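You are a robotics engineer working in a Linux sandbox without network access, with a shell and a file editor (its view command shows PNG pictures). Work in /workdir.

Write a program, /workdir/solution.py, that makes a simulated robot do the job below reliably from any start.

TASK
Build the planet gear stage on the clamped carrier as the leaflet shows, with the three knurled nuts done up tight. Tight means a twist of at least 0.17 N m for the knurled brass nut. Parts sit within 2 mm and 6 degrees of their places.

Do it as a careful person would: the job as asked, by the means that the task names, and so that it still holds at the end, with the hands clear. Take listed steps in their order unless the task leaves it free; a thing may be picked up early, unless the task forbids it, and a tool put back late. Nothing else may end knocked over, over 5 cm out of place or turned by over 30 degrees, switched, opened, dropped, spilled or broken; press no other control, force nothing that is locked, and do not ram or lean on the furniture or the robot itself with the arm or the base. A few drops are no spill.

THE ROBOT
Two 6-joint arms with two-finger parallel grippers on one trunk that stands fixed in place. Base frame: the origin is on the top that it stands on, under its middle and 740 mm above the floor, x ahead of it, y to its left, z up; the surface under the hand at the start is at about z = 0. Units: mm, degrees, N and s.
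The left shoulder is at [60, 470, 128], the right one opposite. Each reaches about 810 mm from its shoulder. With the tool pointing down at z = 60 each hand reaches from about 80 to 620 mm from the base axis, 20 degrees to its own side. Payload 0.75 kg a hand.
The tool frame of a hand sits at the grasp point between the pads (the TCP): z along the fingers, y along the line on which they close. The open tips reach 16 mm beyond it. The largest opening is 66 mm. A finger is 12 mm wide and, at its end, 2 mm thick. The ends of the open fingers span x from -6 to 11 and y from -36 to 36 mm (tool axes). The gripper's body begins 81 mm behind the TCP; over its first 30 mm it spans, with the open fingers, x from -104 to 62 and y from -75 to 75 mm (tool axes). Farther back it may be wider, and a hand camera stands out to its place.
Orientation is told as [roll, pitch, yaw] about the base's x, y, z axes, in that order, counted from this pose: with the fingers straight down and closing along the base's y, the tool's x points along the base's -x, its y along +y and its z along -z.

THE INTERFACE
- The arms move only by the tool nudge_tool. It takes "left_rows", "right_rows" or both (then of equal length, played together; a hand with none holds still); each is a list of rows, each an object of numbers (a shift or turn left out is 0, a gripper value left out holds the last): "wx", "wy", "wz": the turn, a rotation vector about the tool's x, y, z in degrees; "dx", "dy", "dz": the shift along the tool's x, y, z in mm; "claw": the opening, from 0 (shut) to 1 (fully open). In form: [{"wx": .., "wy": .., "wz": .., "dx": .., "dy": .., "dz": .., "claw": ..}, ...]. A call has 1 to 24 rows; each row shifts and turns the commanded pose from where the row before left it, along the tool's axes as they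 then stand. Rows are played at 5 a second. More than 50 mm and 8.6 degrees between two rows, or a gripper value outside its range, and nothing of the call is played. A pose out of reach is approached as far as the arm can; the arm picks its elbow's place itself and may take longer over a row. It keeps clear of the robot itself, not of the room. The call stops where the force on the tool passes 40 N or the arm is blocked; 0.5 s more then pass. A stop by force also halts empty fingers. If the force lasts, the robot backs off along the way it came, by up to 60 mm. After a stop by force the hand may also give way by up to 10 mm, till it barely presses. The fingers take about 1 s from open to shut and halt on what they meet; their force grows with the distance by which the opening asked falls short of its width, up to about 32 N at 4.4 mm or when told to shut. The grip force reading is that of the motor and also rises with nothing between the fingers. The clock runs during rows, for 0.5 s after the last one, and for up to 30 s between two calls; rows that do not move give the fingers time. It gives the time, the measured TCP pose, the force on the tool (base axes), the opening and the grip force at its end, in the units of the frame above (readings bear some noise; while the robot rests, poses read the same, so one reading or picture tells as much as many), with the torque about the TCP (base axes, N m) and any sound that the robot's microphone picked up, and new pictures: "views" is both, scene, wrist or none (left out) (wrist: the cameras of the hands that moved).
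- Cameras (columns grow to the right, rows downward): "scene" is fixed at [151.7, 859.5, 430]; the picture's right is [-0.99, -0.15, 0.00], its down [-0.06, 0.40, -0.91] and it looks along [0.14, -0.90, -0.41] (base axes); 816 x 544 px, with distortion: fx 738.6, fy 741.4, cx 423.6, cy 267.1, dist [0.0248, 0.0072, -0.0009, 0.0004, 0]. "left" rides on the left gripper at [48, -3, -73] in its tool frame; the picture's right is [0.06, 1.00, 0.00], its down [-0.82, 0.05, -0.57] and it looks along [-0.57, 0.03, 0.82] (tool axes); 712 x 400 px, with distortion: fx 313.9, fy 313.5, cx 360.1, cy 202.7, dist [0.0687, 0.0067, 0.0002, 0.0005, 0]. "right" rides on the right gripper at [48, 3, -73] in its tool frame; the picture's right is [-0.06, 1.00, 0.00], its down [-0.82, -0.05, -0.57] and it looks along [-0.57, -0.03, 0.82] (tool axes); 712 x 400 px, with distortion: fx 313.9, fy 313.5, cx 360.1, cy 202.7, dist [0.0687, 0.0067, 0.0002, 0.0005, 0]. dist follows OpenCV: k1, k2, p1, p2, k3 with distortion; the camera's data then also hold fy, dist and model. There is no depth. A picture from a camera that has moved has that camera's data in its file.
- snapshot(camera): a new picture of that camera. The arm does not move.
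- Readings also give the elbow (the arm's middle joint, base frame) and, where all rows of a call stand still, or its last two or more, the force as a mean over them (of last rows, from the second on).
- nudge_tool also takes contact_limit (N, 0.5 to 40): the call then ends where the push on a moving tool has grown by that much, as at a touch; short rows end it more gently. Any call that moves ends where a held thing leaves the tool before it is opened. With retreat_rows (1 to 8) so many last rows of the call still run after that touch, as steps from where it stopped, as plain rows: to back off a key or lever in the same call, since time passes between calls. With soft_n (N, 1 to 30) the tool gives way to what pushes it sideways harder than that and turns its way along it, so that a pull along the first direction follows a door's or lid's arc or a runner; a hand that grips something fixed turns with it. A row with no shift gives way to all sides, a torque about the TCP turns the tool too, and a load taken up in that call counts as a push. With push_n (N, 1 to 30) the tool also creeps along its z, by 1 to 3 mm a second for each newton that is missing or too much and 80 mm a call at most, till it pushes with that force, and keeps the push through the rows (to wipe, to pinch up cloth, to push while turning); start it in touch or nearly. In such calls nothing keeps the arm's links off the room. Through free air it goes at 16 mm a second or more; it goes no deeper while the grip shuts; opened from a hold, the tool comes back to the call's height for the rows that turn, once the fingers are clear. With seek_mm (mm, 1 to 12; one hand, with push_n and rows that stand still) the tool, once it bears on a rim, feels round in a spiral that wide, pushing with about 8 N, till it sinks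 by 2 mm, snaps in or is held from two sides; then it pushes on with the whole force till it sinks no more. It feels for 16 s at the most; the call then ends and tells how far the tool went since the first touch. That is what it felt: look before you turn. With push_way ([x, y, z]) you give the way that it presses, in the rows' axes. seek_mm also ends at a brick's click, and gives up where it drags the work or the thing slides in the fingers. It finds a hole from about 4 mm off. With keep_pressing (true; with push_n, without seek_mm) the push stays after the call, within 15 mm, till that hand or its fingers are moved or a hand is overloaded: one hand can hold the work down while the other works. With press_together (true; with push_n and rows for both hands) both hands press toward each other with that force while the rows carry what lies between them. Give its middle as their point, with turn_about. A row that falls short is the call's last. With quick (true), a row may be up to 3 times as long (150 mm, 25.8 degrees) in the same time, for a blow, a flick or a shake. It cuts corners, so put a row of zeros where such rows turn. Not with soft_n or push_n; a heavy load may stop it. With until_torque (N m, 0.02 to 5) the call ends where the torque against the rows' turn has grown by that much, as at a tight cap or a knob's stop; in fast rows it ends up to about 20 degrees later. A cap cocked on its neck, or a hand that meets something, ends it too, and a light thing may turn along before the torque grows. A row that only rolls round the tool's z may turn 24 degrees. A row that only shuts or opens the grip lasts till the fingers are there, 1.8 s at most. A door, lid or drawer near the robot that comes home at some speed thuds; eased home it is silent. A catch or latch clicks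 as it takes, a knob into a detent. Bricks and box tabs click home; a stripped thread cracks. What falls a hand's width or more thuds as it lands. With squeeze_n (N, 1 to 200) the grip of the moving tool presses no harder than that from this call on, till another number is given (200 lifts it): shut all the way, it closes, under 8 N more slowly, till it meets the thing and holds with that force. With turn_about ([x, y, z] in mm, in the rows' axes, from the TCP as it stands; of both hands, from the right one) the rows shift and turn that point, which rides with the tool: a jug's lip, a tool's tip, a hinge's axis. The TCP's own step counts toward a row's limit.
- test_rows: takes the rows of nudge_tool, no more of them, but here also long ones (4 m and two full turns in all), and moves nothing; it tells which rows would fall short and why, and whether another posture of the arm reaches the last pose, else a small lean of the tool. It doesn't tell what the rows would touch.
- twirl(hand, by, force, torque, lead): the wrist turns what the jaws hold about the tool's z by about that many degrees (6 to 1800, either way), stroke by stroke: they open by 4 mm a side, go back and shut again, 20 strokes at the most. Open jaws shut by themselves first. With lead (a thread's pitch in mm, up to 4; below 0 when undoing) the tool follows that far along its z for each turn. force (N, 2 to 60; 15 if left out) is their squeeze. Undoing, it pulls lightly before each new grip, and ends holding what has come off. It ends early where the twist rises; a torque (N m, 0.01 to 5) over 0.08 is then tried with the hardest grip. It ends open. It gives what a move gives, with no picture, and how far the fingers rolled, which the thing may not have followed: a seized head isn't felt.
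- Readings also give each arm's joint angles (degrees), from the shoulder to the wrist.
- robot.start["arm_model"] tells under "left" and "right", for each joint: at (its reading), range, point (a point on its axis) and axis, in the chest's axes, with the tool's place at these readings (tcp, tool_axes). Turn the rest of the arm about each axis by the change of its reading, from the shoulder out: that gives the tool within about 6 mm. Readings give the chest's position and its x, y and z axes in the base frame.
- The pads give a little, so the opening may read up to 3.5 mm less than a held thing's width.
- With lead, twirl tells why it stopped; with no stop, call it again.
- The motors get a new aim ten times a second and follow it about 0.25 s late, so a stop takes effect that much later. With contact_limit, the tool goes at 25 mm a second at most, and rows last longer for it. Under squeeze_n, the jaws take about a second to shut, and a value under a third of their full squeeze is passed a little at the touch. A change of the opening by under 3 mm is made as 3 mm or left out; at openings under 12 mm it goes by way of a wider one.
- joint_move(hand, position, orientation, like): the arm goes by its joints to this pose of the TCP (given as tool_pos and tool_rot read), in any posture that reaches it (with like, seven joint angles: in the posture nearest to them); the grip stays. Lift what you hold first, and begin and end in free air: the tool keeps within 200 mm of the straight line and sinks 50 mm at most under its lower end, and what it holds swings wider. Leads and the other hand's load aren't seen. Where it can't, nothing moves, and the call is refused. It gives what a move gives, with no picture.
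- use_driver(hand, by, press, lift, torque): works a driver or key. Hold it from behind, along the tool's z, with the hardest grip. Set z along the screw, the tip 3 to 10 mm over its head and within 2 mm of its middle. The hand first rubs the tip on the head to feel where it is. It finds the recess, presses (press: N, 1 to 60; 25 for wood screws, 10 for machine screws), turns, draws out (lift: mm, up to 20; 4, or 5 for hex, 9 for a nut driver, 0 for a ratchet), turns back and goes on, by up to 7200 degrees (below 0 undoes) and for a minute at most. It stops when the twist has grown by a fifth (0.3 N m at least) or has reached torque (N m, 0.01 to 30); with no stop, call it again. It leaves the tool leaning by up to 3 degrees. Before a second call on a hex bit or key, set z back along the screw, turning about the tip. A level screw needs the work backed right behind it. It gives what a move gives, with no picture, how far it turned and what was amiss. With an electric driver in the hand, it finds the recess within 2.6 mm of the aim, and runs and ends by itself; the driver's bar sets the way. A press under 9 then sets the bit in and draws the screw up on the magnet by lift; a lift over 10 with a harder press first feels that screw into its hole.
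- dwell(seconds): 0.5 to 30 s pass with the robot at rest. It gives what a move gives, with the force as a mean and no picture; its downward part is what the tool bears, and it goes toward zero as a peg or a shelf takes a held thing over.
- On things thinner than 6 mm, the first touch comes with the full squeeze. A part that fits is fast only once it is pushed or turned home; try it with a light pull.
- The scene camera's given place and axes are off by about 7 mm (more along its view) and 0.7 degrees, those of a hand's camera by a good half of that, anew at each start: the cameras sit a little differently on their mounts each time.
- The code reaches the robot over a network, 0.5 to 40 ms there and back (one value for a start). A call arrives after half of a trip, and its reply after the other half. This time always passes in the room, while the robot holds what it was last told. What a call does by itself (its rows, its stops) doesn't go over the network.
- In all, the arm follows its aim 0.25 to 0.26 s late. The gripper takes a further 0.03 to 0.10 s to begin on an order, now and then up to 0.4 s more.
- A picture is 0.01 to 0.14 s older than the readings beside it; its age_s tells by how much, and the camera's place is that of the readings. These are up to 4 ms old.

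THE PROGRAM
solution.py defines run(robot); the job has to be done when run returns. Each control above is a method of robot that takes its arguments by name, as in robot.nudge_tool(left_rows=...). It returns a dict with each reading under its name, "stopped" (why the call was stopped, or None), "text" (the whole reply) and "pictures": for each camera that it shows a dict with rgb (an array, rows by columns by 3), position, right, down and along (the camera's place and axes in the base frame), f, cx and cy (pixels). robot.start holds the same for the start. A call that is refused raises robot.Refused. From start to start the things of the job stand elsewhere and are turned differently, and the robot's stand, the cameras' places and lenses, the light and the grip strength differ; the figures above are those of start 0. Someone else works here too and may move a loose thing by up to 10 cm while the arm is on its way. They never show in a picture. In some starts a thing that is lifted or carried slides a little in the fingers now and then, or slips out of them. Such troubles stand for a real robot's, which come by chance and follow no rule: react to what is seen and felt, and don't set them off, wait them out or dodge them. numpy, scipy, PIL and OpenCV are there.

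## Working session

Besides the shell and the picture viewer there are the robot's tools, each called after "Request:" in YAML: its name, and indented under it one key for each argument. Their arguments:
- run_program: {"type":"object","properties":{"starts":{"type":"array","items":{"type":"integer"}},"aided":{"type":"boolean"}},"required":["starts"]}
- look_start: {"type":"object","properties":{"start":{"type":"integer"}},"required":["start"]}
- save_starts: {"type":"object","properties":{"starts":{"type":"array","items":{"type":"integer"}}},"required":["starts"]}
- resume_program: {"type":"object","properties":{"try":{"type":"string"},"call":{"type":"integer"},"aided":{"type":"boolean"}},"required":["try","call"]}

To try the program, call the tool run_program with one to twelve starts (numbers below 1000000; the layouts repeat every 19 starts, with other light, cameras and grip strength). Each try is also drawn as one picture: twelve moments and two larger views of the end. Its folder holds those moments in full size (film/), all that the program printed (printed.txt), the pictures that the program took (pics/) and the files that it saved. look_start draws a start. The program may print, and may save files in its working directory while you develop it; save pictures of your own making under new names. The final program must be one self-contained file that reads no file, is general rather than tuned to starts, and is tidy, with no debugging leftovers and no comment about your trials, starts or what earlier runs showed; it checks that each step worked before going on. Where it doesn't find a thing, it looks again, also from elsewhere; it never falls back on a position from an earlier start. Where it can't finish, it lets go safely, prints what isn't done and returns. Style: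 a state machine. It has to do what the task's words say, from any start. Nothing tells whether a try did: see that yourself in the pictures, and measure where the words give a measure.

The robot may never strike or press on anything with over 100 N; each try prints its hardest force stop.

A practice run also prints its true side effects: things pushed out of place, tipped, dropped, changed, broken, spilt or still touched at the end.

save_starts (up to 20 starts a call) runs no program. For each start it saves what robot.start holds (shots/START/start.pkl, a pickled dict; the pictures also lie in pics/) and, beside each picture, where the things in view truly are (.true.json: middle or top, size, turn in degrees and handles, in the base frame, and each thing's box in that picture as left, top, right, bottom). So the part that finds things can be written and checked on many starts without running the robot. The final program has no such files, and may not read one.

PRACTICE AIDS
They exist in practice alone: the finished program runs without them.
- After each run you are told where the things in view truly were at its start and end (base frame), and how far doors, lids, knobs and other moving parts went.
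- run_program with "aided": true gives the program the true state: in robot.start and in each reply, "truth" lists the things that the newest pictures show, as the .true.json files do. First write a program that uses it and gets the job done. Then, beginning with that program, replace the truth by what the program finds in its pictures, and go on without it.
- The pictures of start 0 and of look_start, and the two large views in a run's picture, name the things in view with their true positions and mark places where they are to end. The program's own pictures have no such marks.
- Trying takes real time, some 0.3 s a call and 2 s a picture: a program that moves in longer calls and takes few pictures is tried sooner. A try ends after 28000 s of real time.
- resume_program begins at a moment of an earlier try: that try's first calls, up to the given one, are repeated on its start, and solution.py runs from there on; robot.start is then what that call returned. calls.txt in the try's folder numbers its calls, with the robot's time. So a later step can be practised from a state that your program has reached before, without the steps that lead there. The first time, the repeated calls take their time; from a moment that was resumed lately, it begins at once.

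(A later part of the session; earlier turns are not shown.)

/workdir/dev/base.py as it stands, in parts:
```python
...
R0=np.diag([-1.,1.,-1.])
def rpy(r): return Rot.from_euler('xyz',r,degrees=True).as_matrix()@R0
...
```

View /workdir/tmp/a.png

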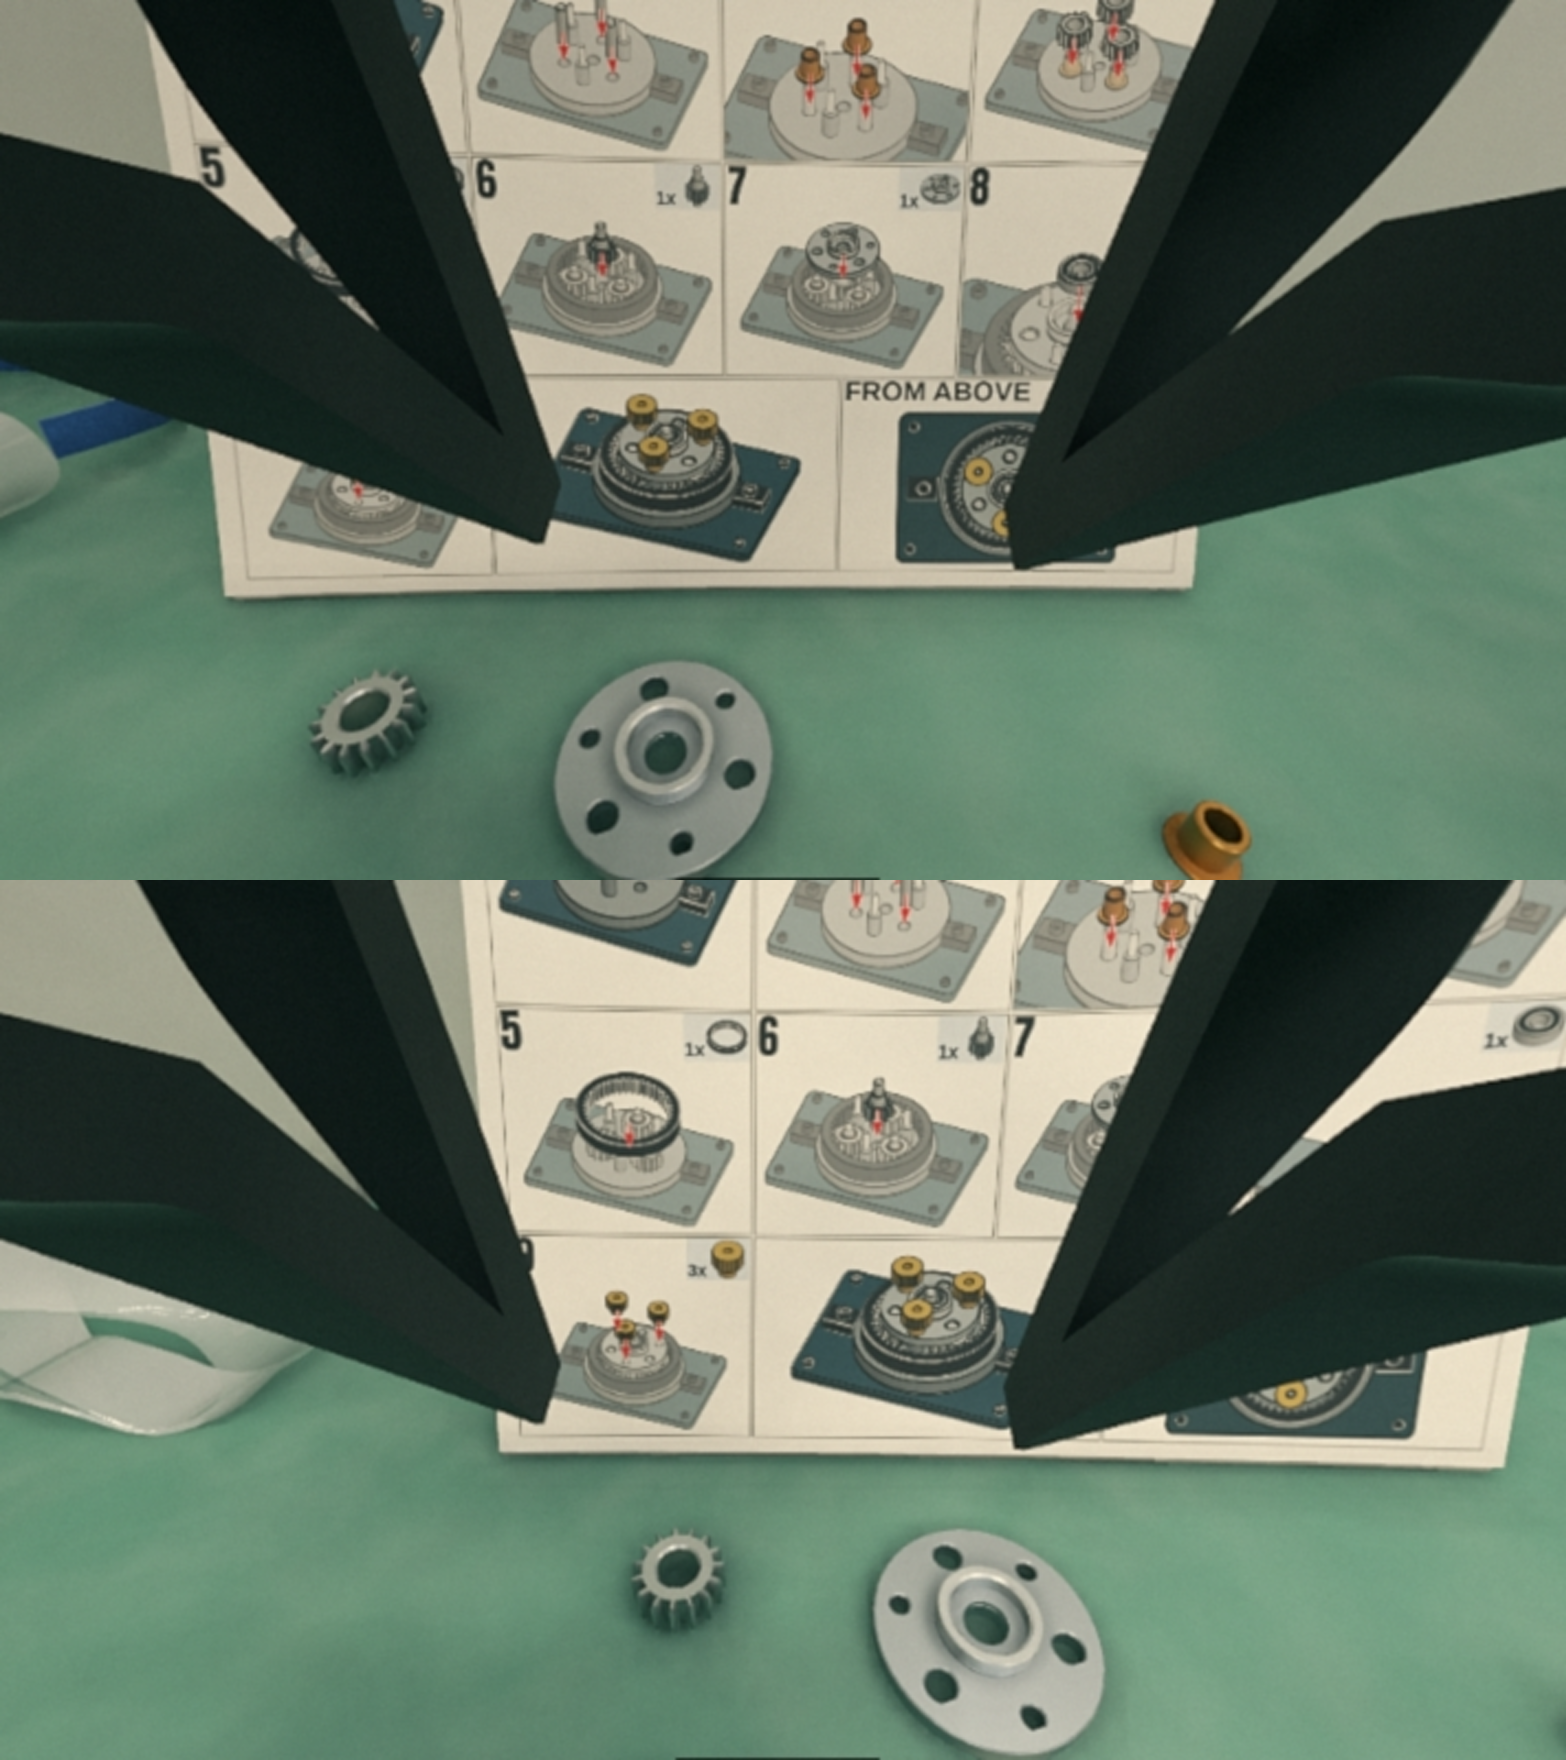

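View /workdir/tmp/b.png

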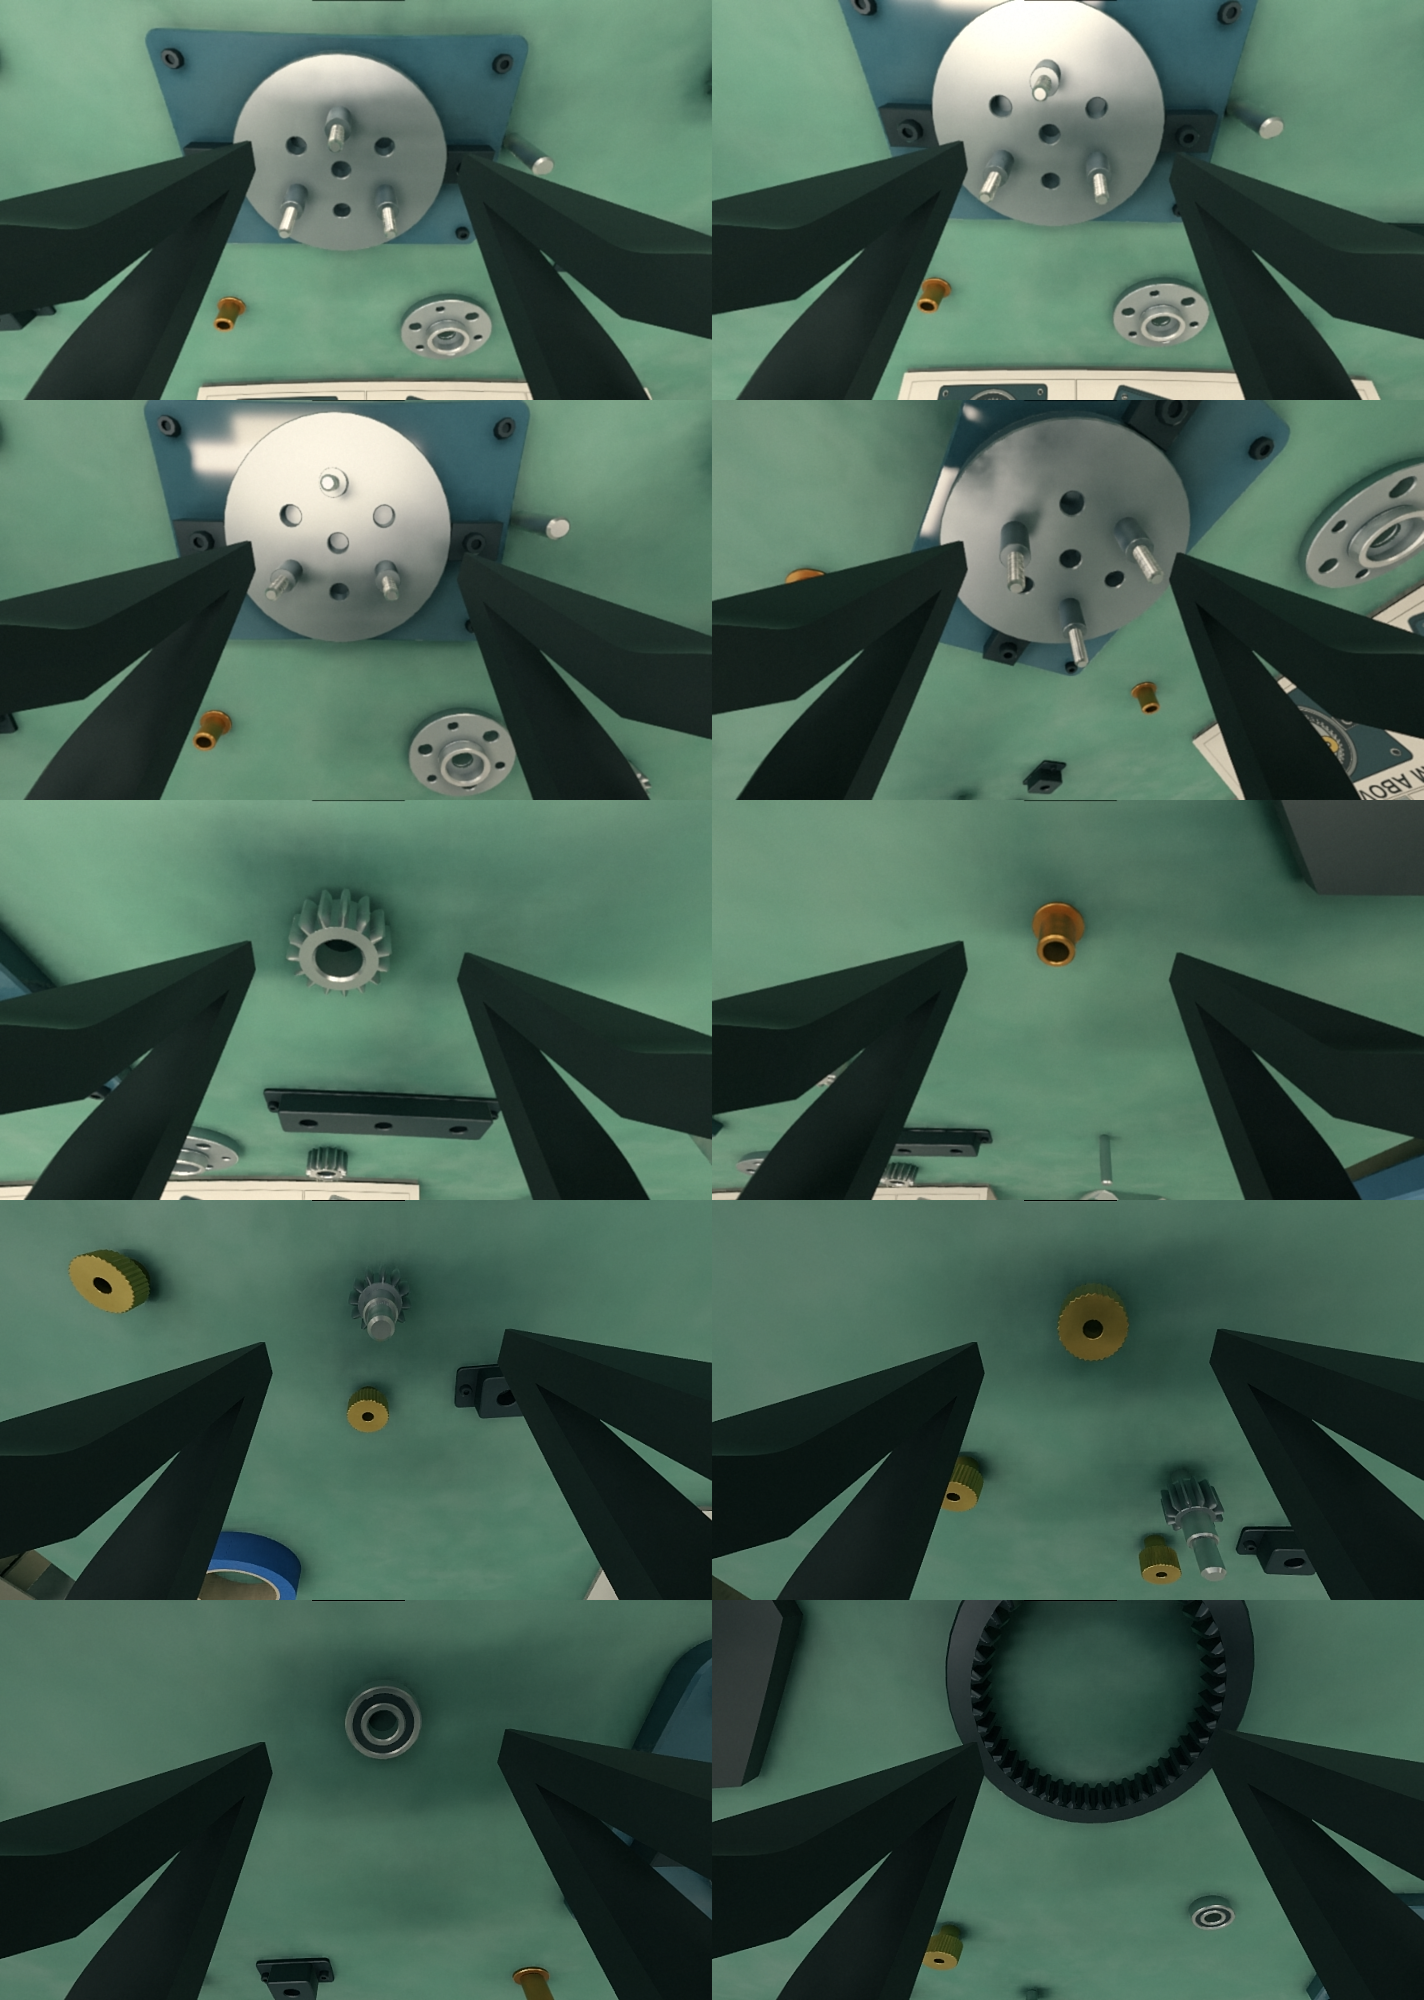

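```bash
cd /workdir; cat > tmp/kin1.py <<'E'
import pickle,sys,numpy as np
sys.path.insert(0,'dev')
from base import *
np.set_printoptions(precision=3,suppress=True,linewidth=200)
log=pickle.load(open('runs/002_start0/log.pkl','rb'))
st=log[0][2]
J=[0,1,3,4,5,6]
class K:
    def __init__(s,h):
        m=st['arm_model'][h]; s.at=np.array(m['at'])[J]; s.ax=np.array(m['axis'])[J]; s.ax/=np.linalg.norm(s.ax,axis=1)[:,None]; s.pt=np.array(m['point'])[J]+[0,0,128]; s.tcp=np.array(m['tcp'])+[0,0,128]; s.R=np.array(m['tool_axes']).T
    def fk(s,q):
        R=np.eye(3); t=np.zeros(3); A=[];P=[]
        for i in range(6):
            A.append(R@s.ax[i]);P.append(R@s.pt[i]+t)
            r=Rot.from_rotvec(s.ax[i]*(q[i]-s.at[i]),degrees=True).as_matrix()
            t=t+R@(s.pt[i]-r@s.pt[i]); R=R@r
        p=R@s.tcp+t; A=np.array(A);P=np.array(P)
        return p,R@s.R,np.vstack([np.cross(A,p-P).T*np.pi/180,A.T])
    def ik(s,p,R,q):
        q=q.copy()
        for i in range(20):
            a,A,Jm=s.fk(q); q+=np.linalg.solve(Jm,np.r_[p-a,Rot.from_matrix(R@A.T).as_rotvec(degrees=True)])
        return q
k=K('right')
for h in ('left','right'):
    kk=K(h); print(h,'zero pose',kk.fk(np.zeros(6))[:2], np.linalg.norm(np.diff(np.vstack([kk.pt,kk.tcp]),axis=0),axis=1))
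cp=np.array(st['right_tool_pos']); cR=R0.copy()
for n,a,o in log[1:]:
    if 'right_rows' not in a: continue
    for r in a['right_rows']:
        cp=cp+cR@[r.get(x,0) for x in('dx','dy','dz')]
    q=np.array(o['right_joint angles'])[J]; p=np.array(o['right_tool_pos']); R=rpy(o['right_tool_rot'])
    a_,A,Jm=k.fk(q)
    qq=k.ik(p,R,q); qc=k.ik(cp,cR,q)
    F=np.r_[o['right_wrist_force'],o['right_wrist_torque']]
    tau=(Jm*np.array([180/np.pi/1000]*3+[1]*3)[:,None]).T@F
    print(np.round(a_-p,1),'q',np.round(qq[:3]/(360/4096),1),'c',np.round(qc[:3]/(360/4096),1),'c-q',np.round(qc-qq,2),'tau',np.round(tau,2))
print(log[9][2]['text'][:400]); print(log[9][2]['truth'] if 'truth' in log[9][2] else None)
E
python3 tmp/kin1.py | cut -c1-220 | awk 'NR<60 || NR>78'
```

```text
left zero pose (array([119.401, 470.057, 927.705]), array([[ 1.   ,  0.001, -0.001],
       [-0.001,  1.   ,  0.   ],
       [ 0.001,  0.   ,  1.   ]])) [ 48.    305.874 200.023  99.937 104.714  95.014]
right zero pose (array([ 119.65 , -470.045,  927.746]), array([[ 1.   , -0.001, -0.001],
       [ 0.001,  1.   ,  0.   ],
       [ 0.001, -0.   ,  1.   ]])) [ 48.    305.877 199.979 100.027 104.713  95.012]
[-0.   0.1 -0.1] q [ 311.2 -106.3 1093.7] c [ 311.8 -117.8 1107.2] c-q [ 0.05 -1.01  1.19  0.08 -0.89  0.26] tau [ 0.03 -0.07 -2.85  0.05 -2.08  0.03]
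[ 0.1 -0.3 -0.6] q [ 240.3   32.9 1188.1] c [ 238.3   36.4 1196.4] c-q [-0.18  0.31  0.73  0.06 -1.17  0.01] tau [ 0.18 -1.08 -0.96  0.1   0.15  0.02]
[ 0.1 -0.4  0. ] q [ 240.2   59.7 1242.9] c [ 238.3   68.6 1248.3] c-q [-0.17  0.79  0.48  0.02 -1.48  0.12] tau [-0.01 -1.11 -1.08 -0.01  0.05  0.03]
[-0.1 -0.5 -0.1] q [ 238.5   43.5 1198.6] c [ 238.3   36.4 1196.4] c-q [-0.02 -0.62 -0.2   0.09 -0.93  0.16] tau [-0.24  1.61  1.   -0.13 -0.38 -0.01]
[ 0.1 -0.4 -0.3] q [ 225.1 -185.  1434.6] c [ 226.1 -188.9 1440.9] c-q [ 0.08 -0.34  0.55  0.12 -1.09  0.25] tau [ 0.2  -0.22 -2.65  0.13 -1.34  0.01]
[ 0.  -0.   0.1] q [ 226.4 -100.9 1537. ] c [ 226.1  -93.6 1547.2] c-q [-0.03  0.64  0.9   0.   -1.54  0.27] tau [-0.03 -0.93 -1.1  -0.05  0.1  -0.04]
[ 0.3 -0.1 -0. ] q [ 225.6 -183.4 1439.5] c [ 226.1 -188.9 1440.9] c-q [ 0.04 -0.48  0.12  0.07 -0.93  0.32] tau [ 0.3   0.93  0.5   0.18 -0.63 -0.01]
[ 0.1 -0.2  0.2] q [ 564.7    2.8 1233.1] c [ 567.6    9.8 1229.5] c-q [ 0.26  0.62 -0.32  0.04 -0.8   0.65] tau [-0.05  0.57  2.54  0.06  1.18 -0.02]
[-0.2 -0.  -0.3] q [ 565.3   92.9 1326.3] c [ 567.6   99.9 1331.8] c-q [ 0.2   0.61  0.49  0.16 -1.25  0.41] tau [-0.19 -1.06 -0.64 -0.03  0.28  0.02]
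[-0.   0.2  0.4] q [ 565.4   19.7 1230.5] c [ 567.6    9.8 1229.5] c-q [ 0.2  -0.86 -0.09  0.16 -0.76  0.36] tau [-0.35  1.75  0.82 -0.19 -0.61 -0.02]
[-0.2 -0.2 -0.1] q [ 777.2 -273.8 1504.9] c [ 781.3 -277.1 1513.7] c-q [ 0.36 -0.28  0.78  0.2  -0.96  0.59] tau [-0.11 -0.39 -2.58 -0.04 -1.68  0.01]
[-0.3 -0.3 -0.1] q [ 779.  -206.2 1613.3] c [ 781.3 -193.2 1616.7] c-q [ 0.2   1.15  0.3   0.16 -1.51  0.51] tau [-0.12 -0.62 -0.97  0.02  0.12  0.04]
[-0.   0.3  0.1] q [ 778.2 -279.6 1518.9] c [ 781.3 -277.1 1513.7] c-q [ 0.27  0.22 -0.46  0.28 -0.95  0.49] tau [-0.16  0.96  0.87 -0.15 -0.61  0.01]
[-0.2  0.5 -0.2] q [613.9 241.5 905.4] c [612.9 240.  908. ] c-q [-0.08 -0.13  0.23  0.26 -0.77  0.07] tau [-0.01  0.87  3.05 -0.01  1.75  0.01]
[-0.3  0.4  0. ] q [613.8 242.  904. ] c [611.8 241.3 905.9] c-q [-0.18 -0.06  0.17  0.26 -0.79 -0.02] tau [ 0.54  0.94  3.09  0.19  1.76 -0.02]
[-0.3  0.1 -0.1] q [612.6 244.5 899.9] c [610.6 242.6 903.8] c-q [-0.17 -0.16  0.35  0.18 -0.93 -0.  ] tau [0.32 0.39 2.75 0.12 1.78 0.  ]
[-0.6  0.2 -0.2] q [612.6 244.2 900.1] c [609.5 244.  901.7] c-q [-0.27 -0.02  0.14  0.26 -0.81 -0.11] tau [0.14 0.07 1.33 0.1  0.99 0.05]
[ 0.1  0.2 -0.2] q [610.9 245.5 898.7] c [608.4 245.3 899.7] c-q [-0.22 -0.02  0.08  0.24 -0.89 -0.07] tau [ 0.13  0.19  2.39 -0.    1.68 -0.03]
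[-0.   0.1 -0.2] q [610.9 245.9 898.2] c [607.2 246.7 897.5] c-q [-0.32  0.07 -0.06  0.24 -0.84 -0.16] tau [-0.07  0.64  2.7  -0.06  1.7   0.01]
[-0.4  0.1 -0. ] q [609.3 246.4 897.8] c [606.1 248.  895.4] c-q [-0.28  0.14 -0.21  0.24 -0.75 -0.13] tau [-0.35  0.6   2.45 -0.21  1.59 -0.01]
[-0.5  0.  -0. ] q [609.3 246.7 897.3] c [607.2 246.7 897.5] c-q [-0.18 -0.    0.02  0.24 -0.84 -0.02] tau [ 0.4   0.32  2.36  0.13  1.66 -0.02]
[-0.6 -0.1 -0. ] q [609.3 247.  896.8] c [608.4 245.3 899.7] c-q [-0.08 -0.15  0.25  0.24 -0.92  0.08] tau [ 0.03  0.02  1.    0.02  0.82 -0.  ]
[-0.4 -0.2  0.1] q [609.6 247.  897.1] c [609.5 244.  901.7] c-q [-0.01 -0.26  0.41  0.24 -0.96  0.15] tau [ 0.14 -0.51 -0.87  0.04 -0.4  -0.03]
[ 0.1 -0.1  0.5] q [611.2 246.4 898.9] c [610.6 242.6 903.8] c-q [-0.05 -0.33  0.43  0.24 -0.92  0.21] tau [-0.11 -0.33 -1.62 -0.11 -1.02 -0.02]
[ 0.2 -0.4  0.3] q [612.6 246.1 901.2] c [611.8 241.3 905.9] c-q [-0.07 -0.42  0.42  0.22 -0.96  0.2 ] tau [-0.22 -1.1  -2.31 -0.14 -1.05 -0.05]
[ 0.3 -0.1  0.3] q [612.8 246.2 902.4] c [612.9 240.  908. ] c-q [ 0.01 -0.55  0.49  0.28 -0.99  0.26] tau [ 0.3  -0.67 -2.    0.13 -1.05 -0.  ]
[-0.3  0.1  0. ] q [613.7 246.1 903. ] c [614.1 238.7 910. ] c-q [ 0.03 -0.65  0.62  0.19 -1.07  0.3 ] tau [-0.31 -0.51 -2.38 -0.15 -1.5  -0.01]
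[-0.4  0.3  0.2] q [614.8 245.8 905. ] c [615.2 237.3 912.1] c-q [ 0.04 -0.74  0.62  0.25 -1.06  0.29] tau [ 0.43 -0.78 -2.64  0.15 -1.49 -0.04]
[-0.1  0.4 -0.1] q [616.1 245.5 908.1] c [616.4 236.  914.1] c-q [ 0.02 -0.84  0.53  0.23 -1.02  0.29] tau [-0.01 -0.66 -2.71 -0.04 -1.64 -0.01]
[-0.1  0.2 -0.3] q [617.4 245.  909.5] c [617.6 234.7 916.1] c-q [ 0.01 -0.91  0.58  0.22 -1.    0.28] tau [-0.3  -0.87 -2.85 -0.15 -1.69 -0.04]
[ 0.1  0.4 -0. ] q [617.8 245.2 910. ] c [616.4 236.  914.1] c-q [-0.12 -0.8   0.36  0.28 -0.96  0.13] tau [-0.2   0.15 -1.73 -0.1  -1.32 -0.01]
[-0.2  0.1 -0.5] q [617.7 245.  910.3] c [615.2 237.3 912.1] c-q [-0.22 -0.67  0.16  0.28 -0.89  0.04] tau [ 0.22  0.31 -0.9   0.09 -0.75  0.01]
[ 0.  -0.2 -0.6] q [616.8 244.5 910.8] c [614.1 238.7 910. ] c-q [-0.24 -0.51 -0.07  0.23 -0.74  0.03] tau [ 0.23  0.43  0.17  0.09 -0.07 -0.03]
[ 0.4 -0.1 -0.1] q [614.9 245.  910.1] c [612.9 240.  908. ] c-q [-0.17 -0.44 -0.18  0.23 -0.7  -0.01] tau [ 0.17  1.09  1.45  0.07  0.51 -0.01]
[ 0.2 -0.5  0.2] q [615.1 245.2 907.5] c [613.8 241.8 905.1] c-q [-0.12 -0.3  -0.2   0.25 -0.68  0.04] tau [ 0.15  1.04  2.35  0.03  1.12 -0.02]
[ 0.4 -0.2  0.6] q [615.1 245.5 906.8] c [614.6 243.6 902.3] c-q [-0.04 -0.16 -0.4   0.25 -0.62  0.12] tau [-0.16  1.19  2.52 -0.06  1.19 -0.01]
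[ 0.3 -0.2 -0.7] q [614.9 244.5 905. ] c [615.4 245.5 899.5] c-q [ 0.05  0.08 -0.48  0.21 -0.56  0.21] tau [-0.14  1.12  2.84 -0.07  1.46 -0.03]
[ 0.2 -0.4 -0. ] q [615.8 245.9 899.7] c [616.3 247.3 896.6] c-q [ 0.04  0.13 -0.28  0.17 -0.59  0.31] tau [-0.12  0.47  2.18 -0.01  1.31  0.02]
[ 0.2 -0.1  0.2] q [616.6 246.3 898.5] c [617.1 249.1 893.7] c-q [ 0.04  0.25 -0.42  0.17 -0.58  0.31] tau [0.06 1.05 3.29 0.03 1.85 0.  ]
[-0.2 -0.5 -0.1] q [616.5 248.8 894.1] c [617.9 251.  890.8] c-q [ 0.12  0.2  -0.29  0.17 -0.65  0.39] tau [-0.42  1.02  2.98 -0.19  1.63  0.  ]
[ 0.1 -0.2  0.3] q [617.  248.4 894.4] c [617.1 249.1 893.7] c-q [ 0.01  0.06 -0.06  0.25 -0.68  0.26] tau [-0.13  0.47  2.83 -0.1   1.8  -0.04]
[ 0.1 -0.2  0.3] q [617.  248.4 894.4] c [616.3 247.3 896.6] c-q [-0.07 -0.1   0.19  0.25 -0.78  0.19] tau [ 0.49  0.02  0.9   0.19  0.58 -0.02]
[ 0.1 -0.2  0.3] q [616.6 248.9 893.7] c [615.4 245.5 899.5] c-q [-0.1  -0.3   0.51  0.17 -0.95  0.17] tau [-0.16 -0.2  -0.43 -0.08 -0.28  0.01]
[-0.   0.2  0.3] q [616.4 248.5 896.5] c [614.6 243.6 902.3] c-q [-0.15 -0.43  0.51  0.21 -1.04  0.11] tau [ 0.18 -0.6  -1.99  0.07 -1.1   0.03]
[-0.2  0.   0.1] q [616.3 248.1 897.8] c [613.8 241.8 905.1] c-q [-0.22 -0.56  0.65  0.21 -1.06  0.04] tau [ 0.01 -0.71 -1.76  0.02 -0.87  0.02]
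[ 0.4 -0.1  0.2] q [616.3 248.3 898.8] c [612.9 240.  908. ] c-q [-0.29 -0.73  0.8   0.27 -1.12 -0.14] tau [ 0.21 -0.56 -2.06  0.05 -1.17  0.01]
[-0.2  0.5  0.3] q [614.6 248.  902.9] c [612.1 238.2 910.8] c-q [-0.22 -0.87  0.7   0.17 -1.07 -0.04] tau [-0.71 -0.75 -2.41 -0.27 -1.34  0.04]
[-0.2 -0.3 -0.3] q [614.3 247.8 907.6] c [611.3 236.4 913.6] c-q [-0.27 -1.01  0.52  0.21 -0.98 -0.1 ] tau [ 0.19 -0.38 -2.93  0.09 -1.9   0.02]
[-0.2  0.  -0.5] q [612.8 247.3 910.2] c [610.4 234.6 916.4] c-q [-0.21 -1.12  0.54  0.19 -1.02 -0.04] tau [ 0.39 -0.07 -2.79  0.16 -1.97  0.04]
[-0.1  0.1 -0.5] q [612.8 247.  910.7] c [609.6 232.8 919.2] c-q [-0.29 -1.25  0.74  0.19 -1.09 -0.12] tau [-0.39 -0.2  -2.74 -0.17 -1.83  0.04]
[-0.   0.2  0.3] q [612.8 246.8 911. ] c [610.4 234.6 916.4] c-q [-0.21 -1.08  0.47  0.19 -1.   -0.03] tau [ 0.09 -0.2  -2.5   0.01 -1.69  0.02]
[0.1 0.4 0.2] q [612.7 247.1 910.4] c [611.3 236.4 913.6] c-q [-0.13 -0.94  0.29  0.19 -0.94  0.04] tau [ 0.31 -0.32 -2.3   0.11 -1.43  0.04]
[0.1 0.4 0.1] q [613.1 246.6 910.9] c [612.1 238.2 910.8] c-q [-0.09 -0.74 -0.01  0.27 -0.79  0.07] tau [ 0.22  0.27 -0.4   0.11 -0.38 -0.  ]
[ 0.4 -0.1  0.3] q [614.  245.9 909.5] c [612.9 240.4 909.5] c-q [-0.09 -0.48  0.    0.28 -0.56  0.16] tau [-0.1   0.68  0.59 -0.04 -0.05  0.  ]
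[ 0.4 -0.1  0.1] q [613.6 245.9 909. ] c [612.9 240.  908. ] c-q [-0.05 -0.52 -0.09  0.17 -0.63  0.22] tau [ 0.04  1.1   1.48 -0.01  0.43 -0.03]
t: 13.7
left_tool_pos: [316.1, -13.7, 82.9]
left_tool_rot: [11.6, -4.7, -60.7]
left_wrist_force: [7.7, -17.3, -0.1]
left_wrist_torque: [0.19, 0.18, 0.1]
left_opening: 66.0
left_grasp_force: 0.1
left_joint angles: [66.4, 39.6, 0.0, 58.8, -12.2, 78.5, 8.3]
left_elbow: [155.0, 253.1, 321.3]
right_tool_pos: [331.1, -329.8, 250.9]
right_tool_rot: [-0.5, 0.8, 0.2]
right_wrist_force: [4.1, 2.0, 0.4]
righ
[{'name': 'planet pin', 'centre': [326.0, 76.0, 20.0], 'size': [10.0, 10.0, 39.0], 'yaw': 144.0, 'tilt': 0, 'foot_top_z': [0.0, 39.0]}, {'name': 'flanged bronze bush', 'centre': [471.0, -118.0, 10.0], 'size': [22.0, 22.0
```

```bash
cd /workdir; cat > dev/base.py <<'E'
import numpy as np, pickle, time, os, sys, cv2
from scipy.spatial.transform import Rotation as Rot
R0=np.diag([-1.,1.,-1.])
J=[0,1,3,4,5,6]
def rpy(r): return Rot.from_euler('xyz',r,degrees=True).as_matrix()@R0
def rv(v): return Rot.from_rotvec(v,degrees=True).as_matrix()
def vr(R): return Rot.from_matrix(R).as_rotvec(degrees=True)
class Rec:
    def __init__(s,robot):
        s.r=robot; s.log=[('start',{},robot.start)]; s.last=dict(robot.start); s.Refused=robot.Refused; s.start=robot.start
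    def __getattr__(s,n):
        def f(**k):
            t=time.time(); o=getattr(s.r,n)(**k); o['wall']=time.time()-t
            c=dict(o); c['pictures']={a:{x:y for x,y in b.items() if x!='rgb'} for a,b in o.get('pictures',{}).items()}
            s.log.append((n,k,c)); s.last.update(o); return o
        return f
    def save(s,n='log.pkl'): pickle.dump(s.log,open(n,'wb'))
class K:
    def __init__(s,st,h):
        m=st['arm_model'][h]; s.at=np.array(m['at'])[J]; s.ax=np.array(m['axis'])[J]; s.ax/=np.linalg.norm(s.ax,axis=1)[:,None]; s.pt=np.array(m['point'])[J]+[0,0,128]; s.tcp=np.array(m['tcp'])+[0,0,128]; s.R=Rot.from_matrix(np.array(m['tool_axes']).T).as_matrix(); s.rng=np.array(m['range'])[J]
    def fk(s,q):
        R=np.eye(3); t=np.zeros(3); A=[];P=[]
        for i in range(6):
            A.append(R@s.ax[i]);P.append(R@s.pt[i]+t)
            r=rv(s.ax[i]*(q[i]-s.at[i]))
            t=t+R@(s.pt[i]-r@s.pt[i]); R=R@r
        p=R@s.tcp+t; A=np.array(A);P=np.array(P)
        return p,R@s.R,np.vstack([np.cross(A,p-P).T*np.pi/180,A.T])
    def ik(s,p,R,q):
        q=np.array(q,float)
        for i in range(60):
            a,A,Jm=s.fk(q); e=np.r_[p-a,vr(R@A.T)]
            if abs(e).max()<1e-3: return q
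            d=np.linalg.solve(Jm.T@Jm+1e-4*np.eye(6),Jm.T@e); q+=d*min(1,15/abs(d).max())
        return None
    def ok(s,q): return q is not None and (q>s.rng[:,0]+3).all() and (q<s.rng[:,1]-3).all() and q[2]>19
class Arm:
    def __init__(s,r,h):
        s.r=r; s.h=h; s.cp,s.cR=s.pose(); s.cR=R0.copy(); s.k=K(r.start,h); s.cq=s.k.ik(s.cp,s.cR,s.k.at); s.sg=1 if h=='left' else -1; s.sh=s.k.pt[1]
    def pose(s): return np.array(s.r.last[s.h+'_tool_pos']), rpy(s.r.last[s.h+'_tool_rot'])
    def polar(s,az,r,z,roll=0,pitch=0,side=0):
        a=-s.sg*az; p=np.array([s.sh[0]+r*np.cos(np.radians(a)),s.sh[1]+r*np.sin(np.radians(a)),z])
        return p, rv([0,0,a])@rv([side,pitch,0])@rv([0,0,roll])@R0
    def rows(s,p,R,n=None):
        q=s.k.ik(np.array(p,float),R,s.cq)
        if not s.k.ok(q): print('unreachable',s.h,np.round(p),q); return None
        if n is None:
            n=1
            while True:
                P=[s.k.fk(s.cq+(q-s.cq)*i/n)[:2] for i in range(n+1)]
                if all(np.linalg.norm(a[0]-b[0])<45 and np.linalg.norm(vr(a[1].T@b[1]))<8.3 for a,b in zip(P,P[1:])): break
                n+=1
        out=[]; q0=s.cq
        for i in range(1,n+1):
            a,A,_=s.k.fk(q0+(q-q0)*i/n); t=s.cR.T@(a-s.cp); w=vr(s.cR.T@A)
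            out.append(dict(dx=t[0],dy=t[1],dz=t[2],wx=w[0],wy=w[1],wz=w[2])); s.cp,s.cR=a,A
        s.cq=q
        return [{k:float(v) for k,v in o.items()} for o in out]
    def play(s,rows,**k):
        while len(rows)>24:
            s.r.nudge_tool(**{s.h+'_rows':rows[:24]}); rows=rows[24:]
        return s.r.nudge_tool(**{s.h+'_rows':rows},**k)
    def go(s,p,R=None,claw=None,**k):
        if R is None: R=s.cR
        rows=s.rows(p,R)
        if rows is None: return
        if claw is not None: rows[0]['claw']=claw
        o=s.play(rows+[{}],**k)
        q,Q=s.pose()
        print(s.h,'go',np.round(p,1),'err',np.round(q-p,1),np.round(vr(Q@R.T),1),o['stopped'],'t',o['t'],'wall %.2f'%o['wall'])
        return o
def both(r,A,B,a,b,claw=None,**k):
    x=A.rows(*a) or [{}]; y=B.rows(*b) or [{}]; n=max(len(x),len(y))+1
    x+=[{} for _ in range(n-len(x))]; y+=[{} for _ in range(n-len(y))]
    if claw is not None: x[0]['claw']=claw; y[0]['claw']=claw
    while len(x)>24:
        r.nudge_tool(left_rows=x[:24],right_rows=y[:24]); x=x[24:]; y=y[24:]
    o=r.nudge_tool(left_rows=x,right_rows=y,**k); print('both',o['stopped'],o['t'],o['wall'],np.round(A.pose()[0]-A.cp,1),np.round(B.pose()[0]-B.cp,1))
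    return o
def backproj(pic,uv,z):
    Km=np.array([[pic['f'],0,pic['cx']],[0,pic['fy'],pic['cy']],[0,0,1]])
    n=cv2.undistortPoints(np.array(uv,float).reshape(-1,1,2),Km,np.array(pic['dist'])).reshape(-1,2)
    d=n[:,:1]*pic['right']+n[:,1:]*pic['down']+pic['along']
    return pic['position']+d*((z-pic['position'][2])/d[:,2:])
E
cat > dev/e2.py <<'E'
def run(robot):
    r=Rec(robot); t0=time.time(); print(t0)
    try:
        L=Arm(r,'left'); Rr=Arm(r,'right'); pts=[]
        def blue(o):
            for c,pic in o['pictures'].items():
                im=cv2.blur(pic['rgb'],(5,5)).astype(float)[::3,::3]
                m=(im[...,2]>im[...,1]*1.08)&(im[...,2]>im[...,0]*1.4)&(im[...,2]>35)
                v,u=np.nonzero(m)
                if len(u):
                    P=backproj(pic,np.c_[u,v]*3,8); P=P[(P[:,0]>130)&(P[:,0]<520)&(abs(P[:,1])<200)]; pts.append(P)
        for i,(az,rr,roll) in enumerate([(62,380,0),(30,380,0),(0,380,0),(-15,250,0),(25,200,0),(65,200,0),(105,200,0),(95,340,0)]):
            o=both(r,L,Rr,L.polar(az,rr,200,roll,8),Rr.polar(az,rr,200,roll,8),claw=0 if i==0 else None,views='wrist'); blue(o)
        for c in (0.2,0.4,0.7,1):
            r.nudge_tool(left_rows=[{'claw':c},{},{},{}],right_rows=[{'claw':c},{},{},{}],views='wrist')
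        P=np.vstack(pts); c=np.median(P,axis=0)
        for i in range(5):
            Q=P[np.linalg.norm(P-c,axis=1)<130]; c=(np.percentile(Q,3,axis=0)+np.percentile(Q,97,axis=0))/2
        print('carrier',c)
        both(r,L,Rr,L.polar(30,300,200),Rr.polar(30,300,200))
        for A in (L,Rr):
            d=c[:2]-A.sh[:2]; az=-A.sg*np.degrees(np.arctan2(d[1],d[0])); rr=np.linalg.norm(d)
            A.go(*A.polar(az,rr-170,190,0,0),views='wrist')
            for (da,dr,z,roll,pitch,side) in [(0,-60,140,0,-5,0),(0,-15,105,0,0,0),(1,-5,100,0,-15,0),(-1,-15,105,60,0,0),(0,-5,105,120,0,0),(0,-15,105,60,0,12),(0,-15,110,-60,0,-12),(1,-10,105,-120,0,0),(-1,-15,105,-60,0,0),(-1,-15,103,0,0,0),(-1,-15,125,0,0,0),(-1,-15,103,0,0,0),(-1.5,-15,103,0,0,0),(-1,-15,103,0,0,0),(0,-100,130,0,-10,0)]:
                A.go(*A.polar(az+da,rr+dr,z,roll,pitch,side),views='wrist')
            A.go(*A.polar(30,300,200))
    finally:
        r.save(); print(time.time(),time.time()-t0)
E
cat dev/base.py dev/e2.py > solution.py
```

```text
(no output)
```

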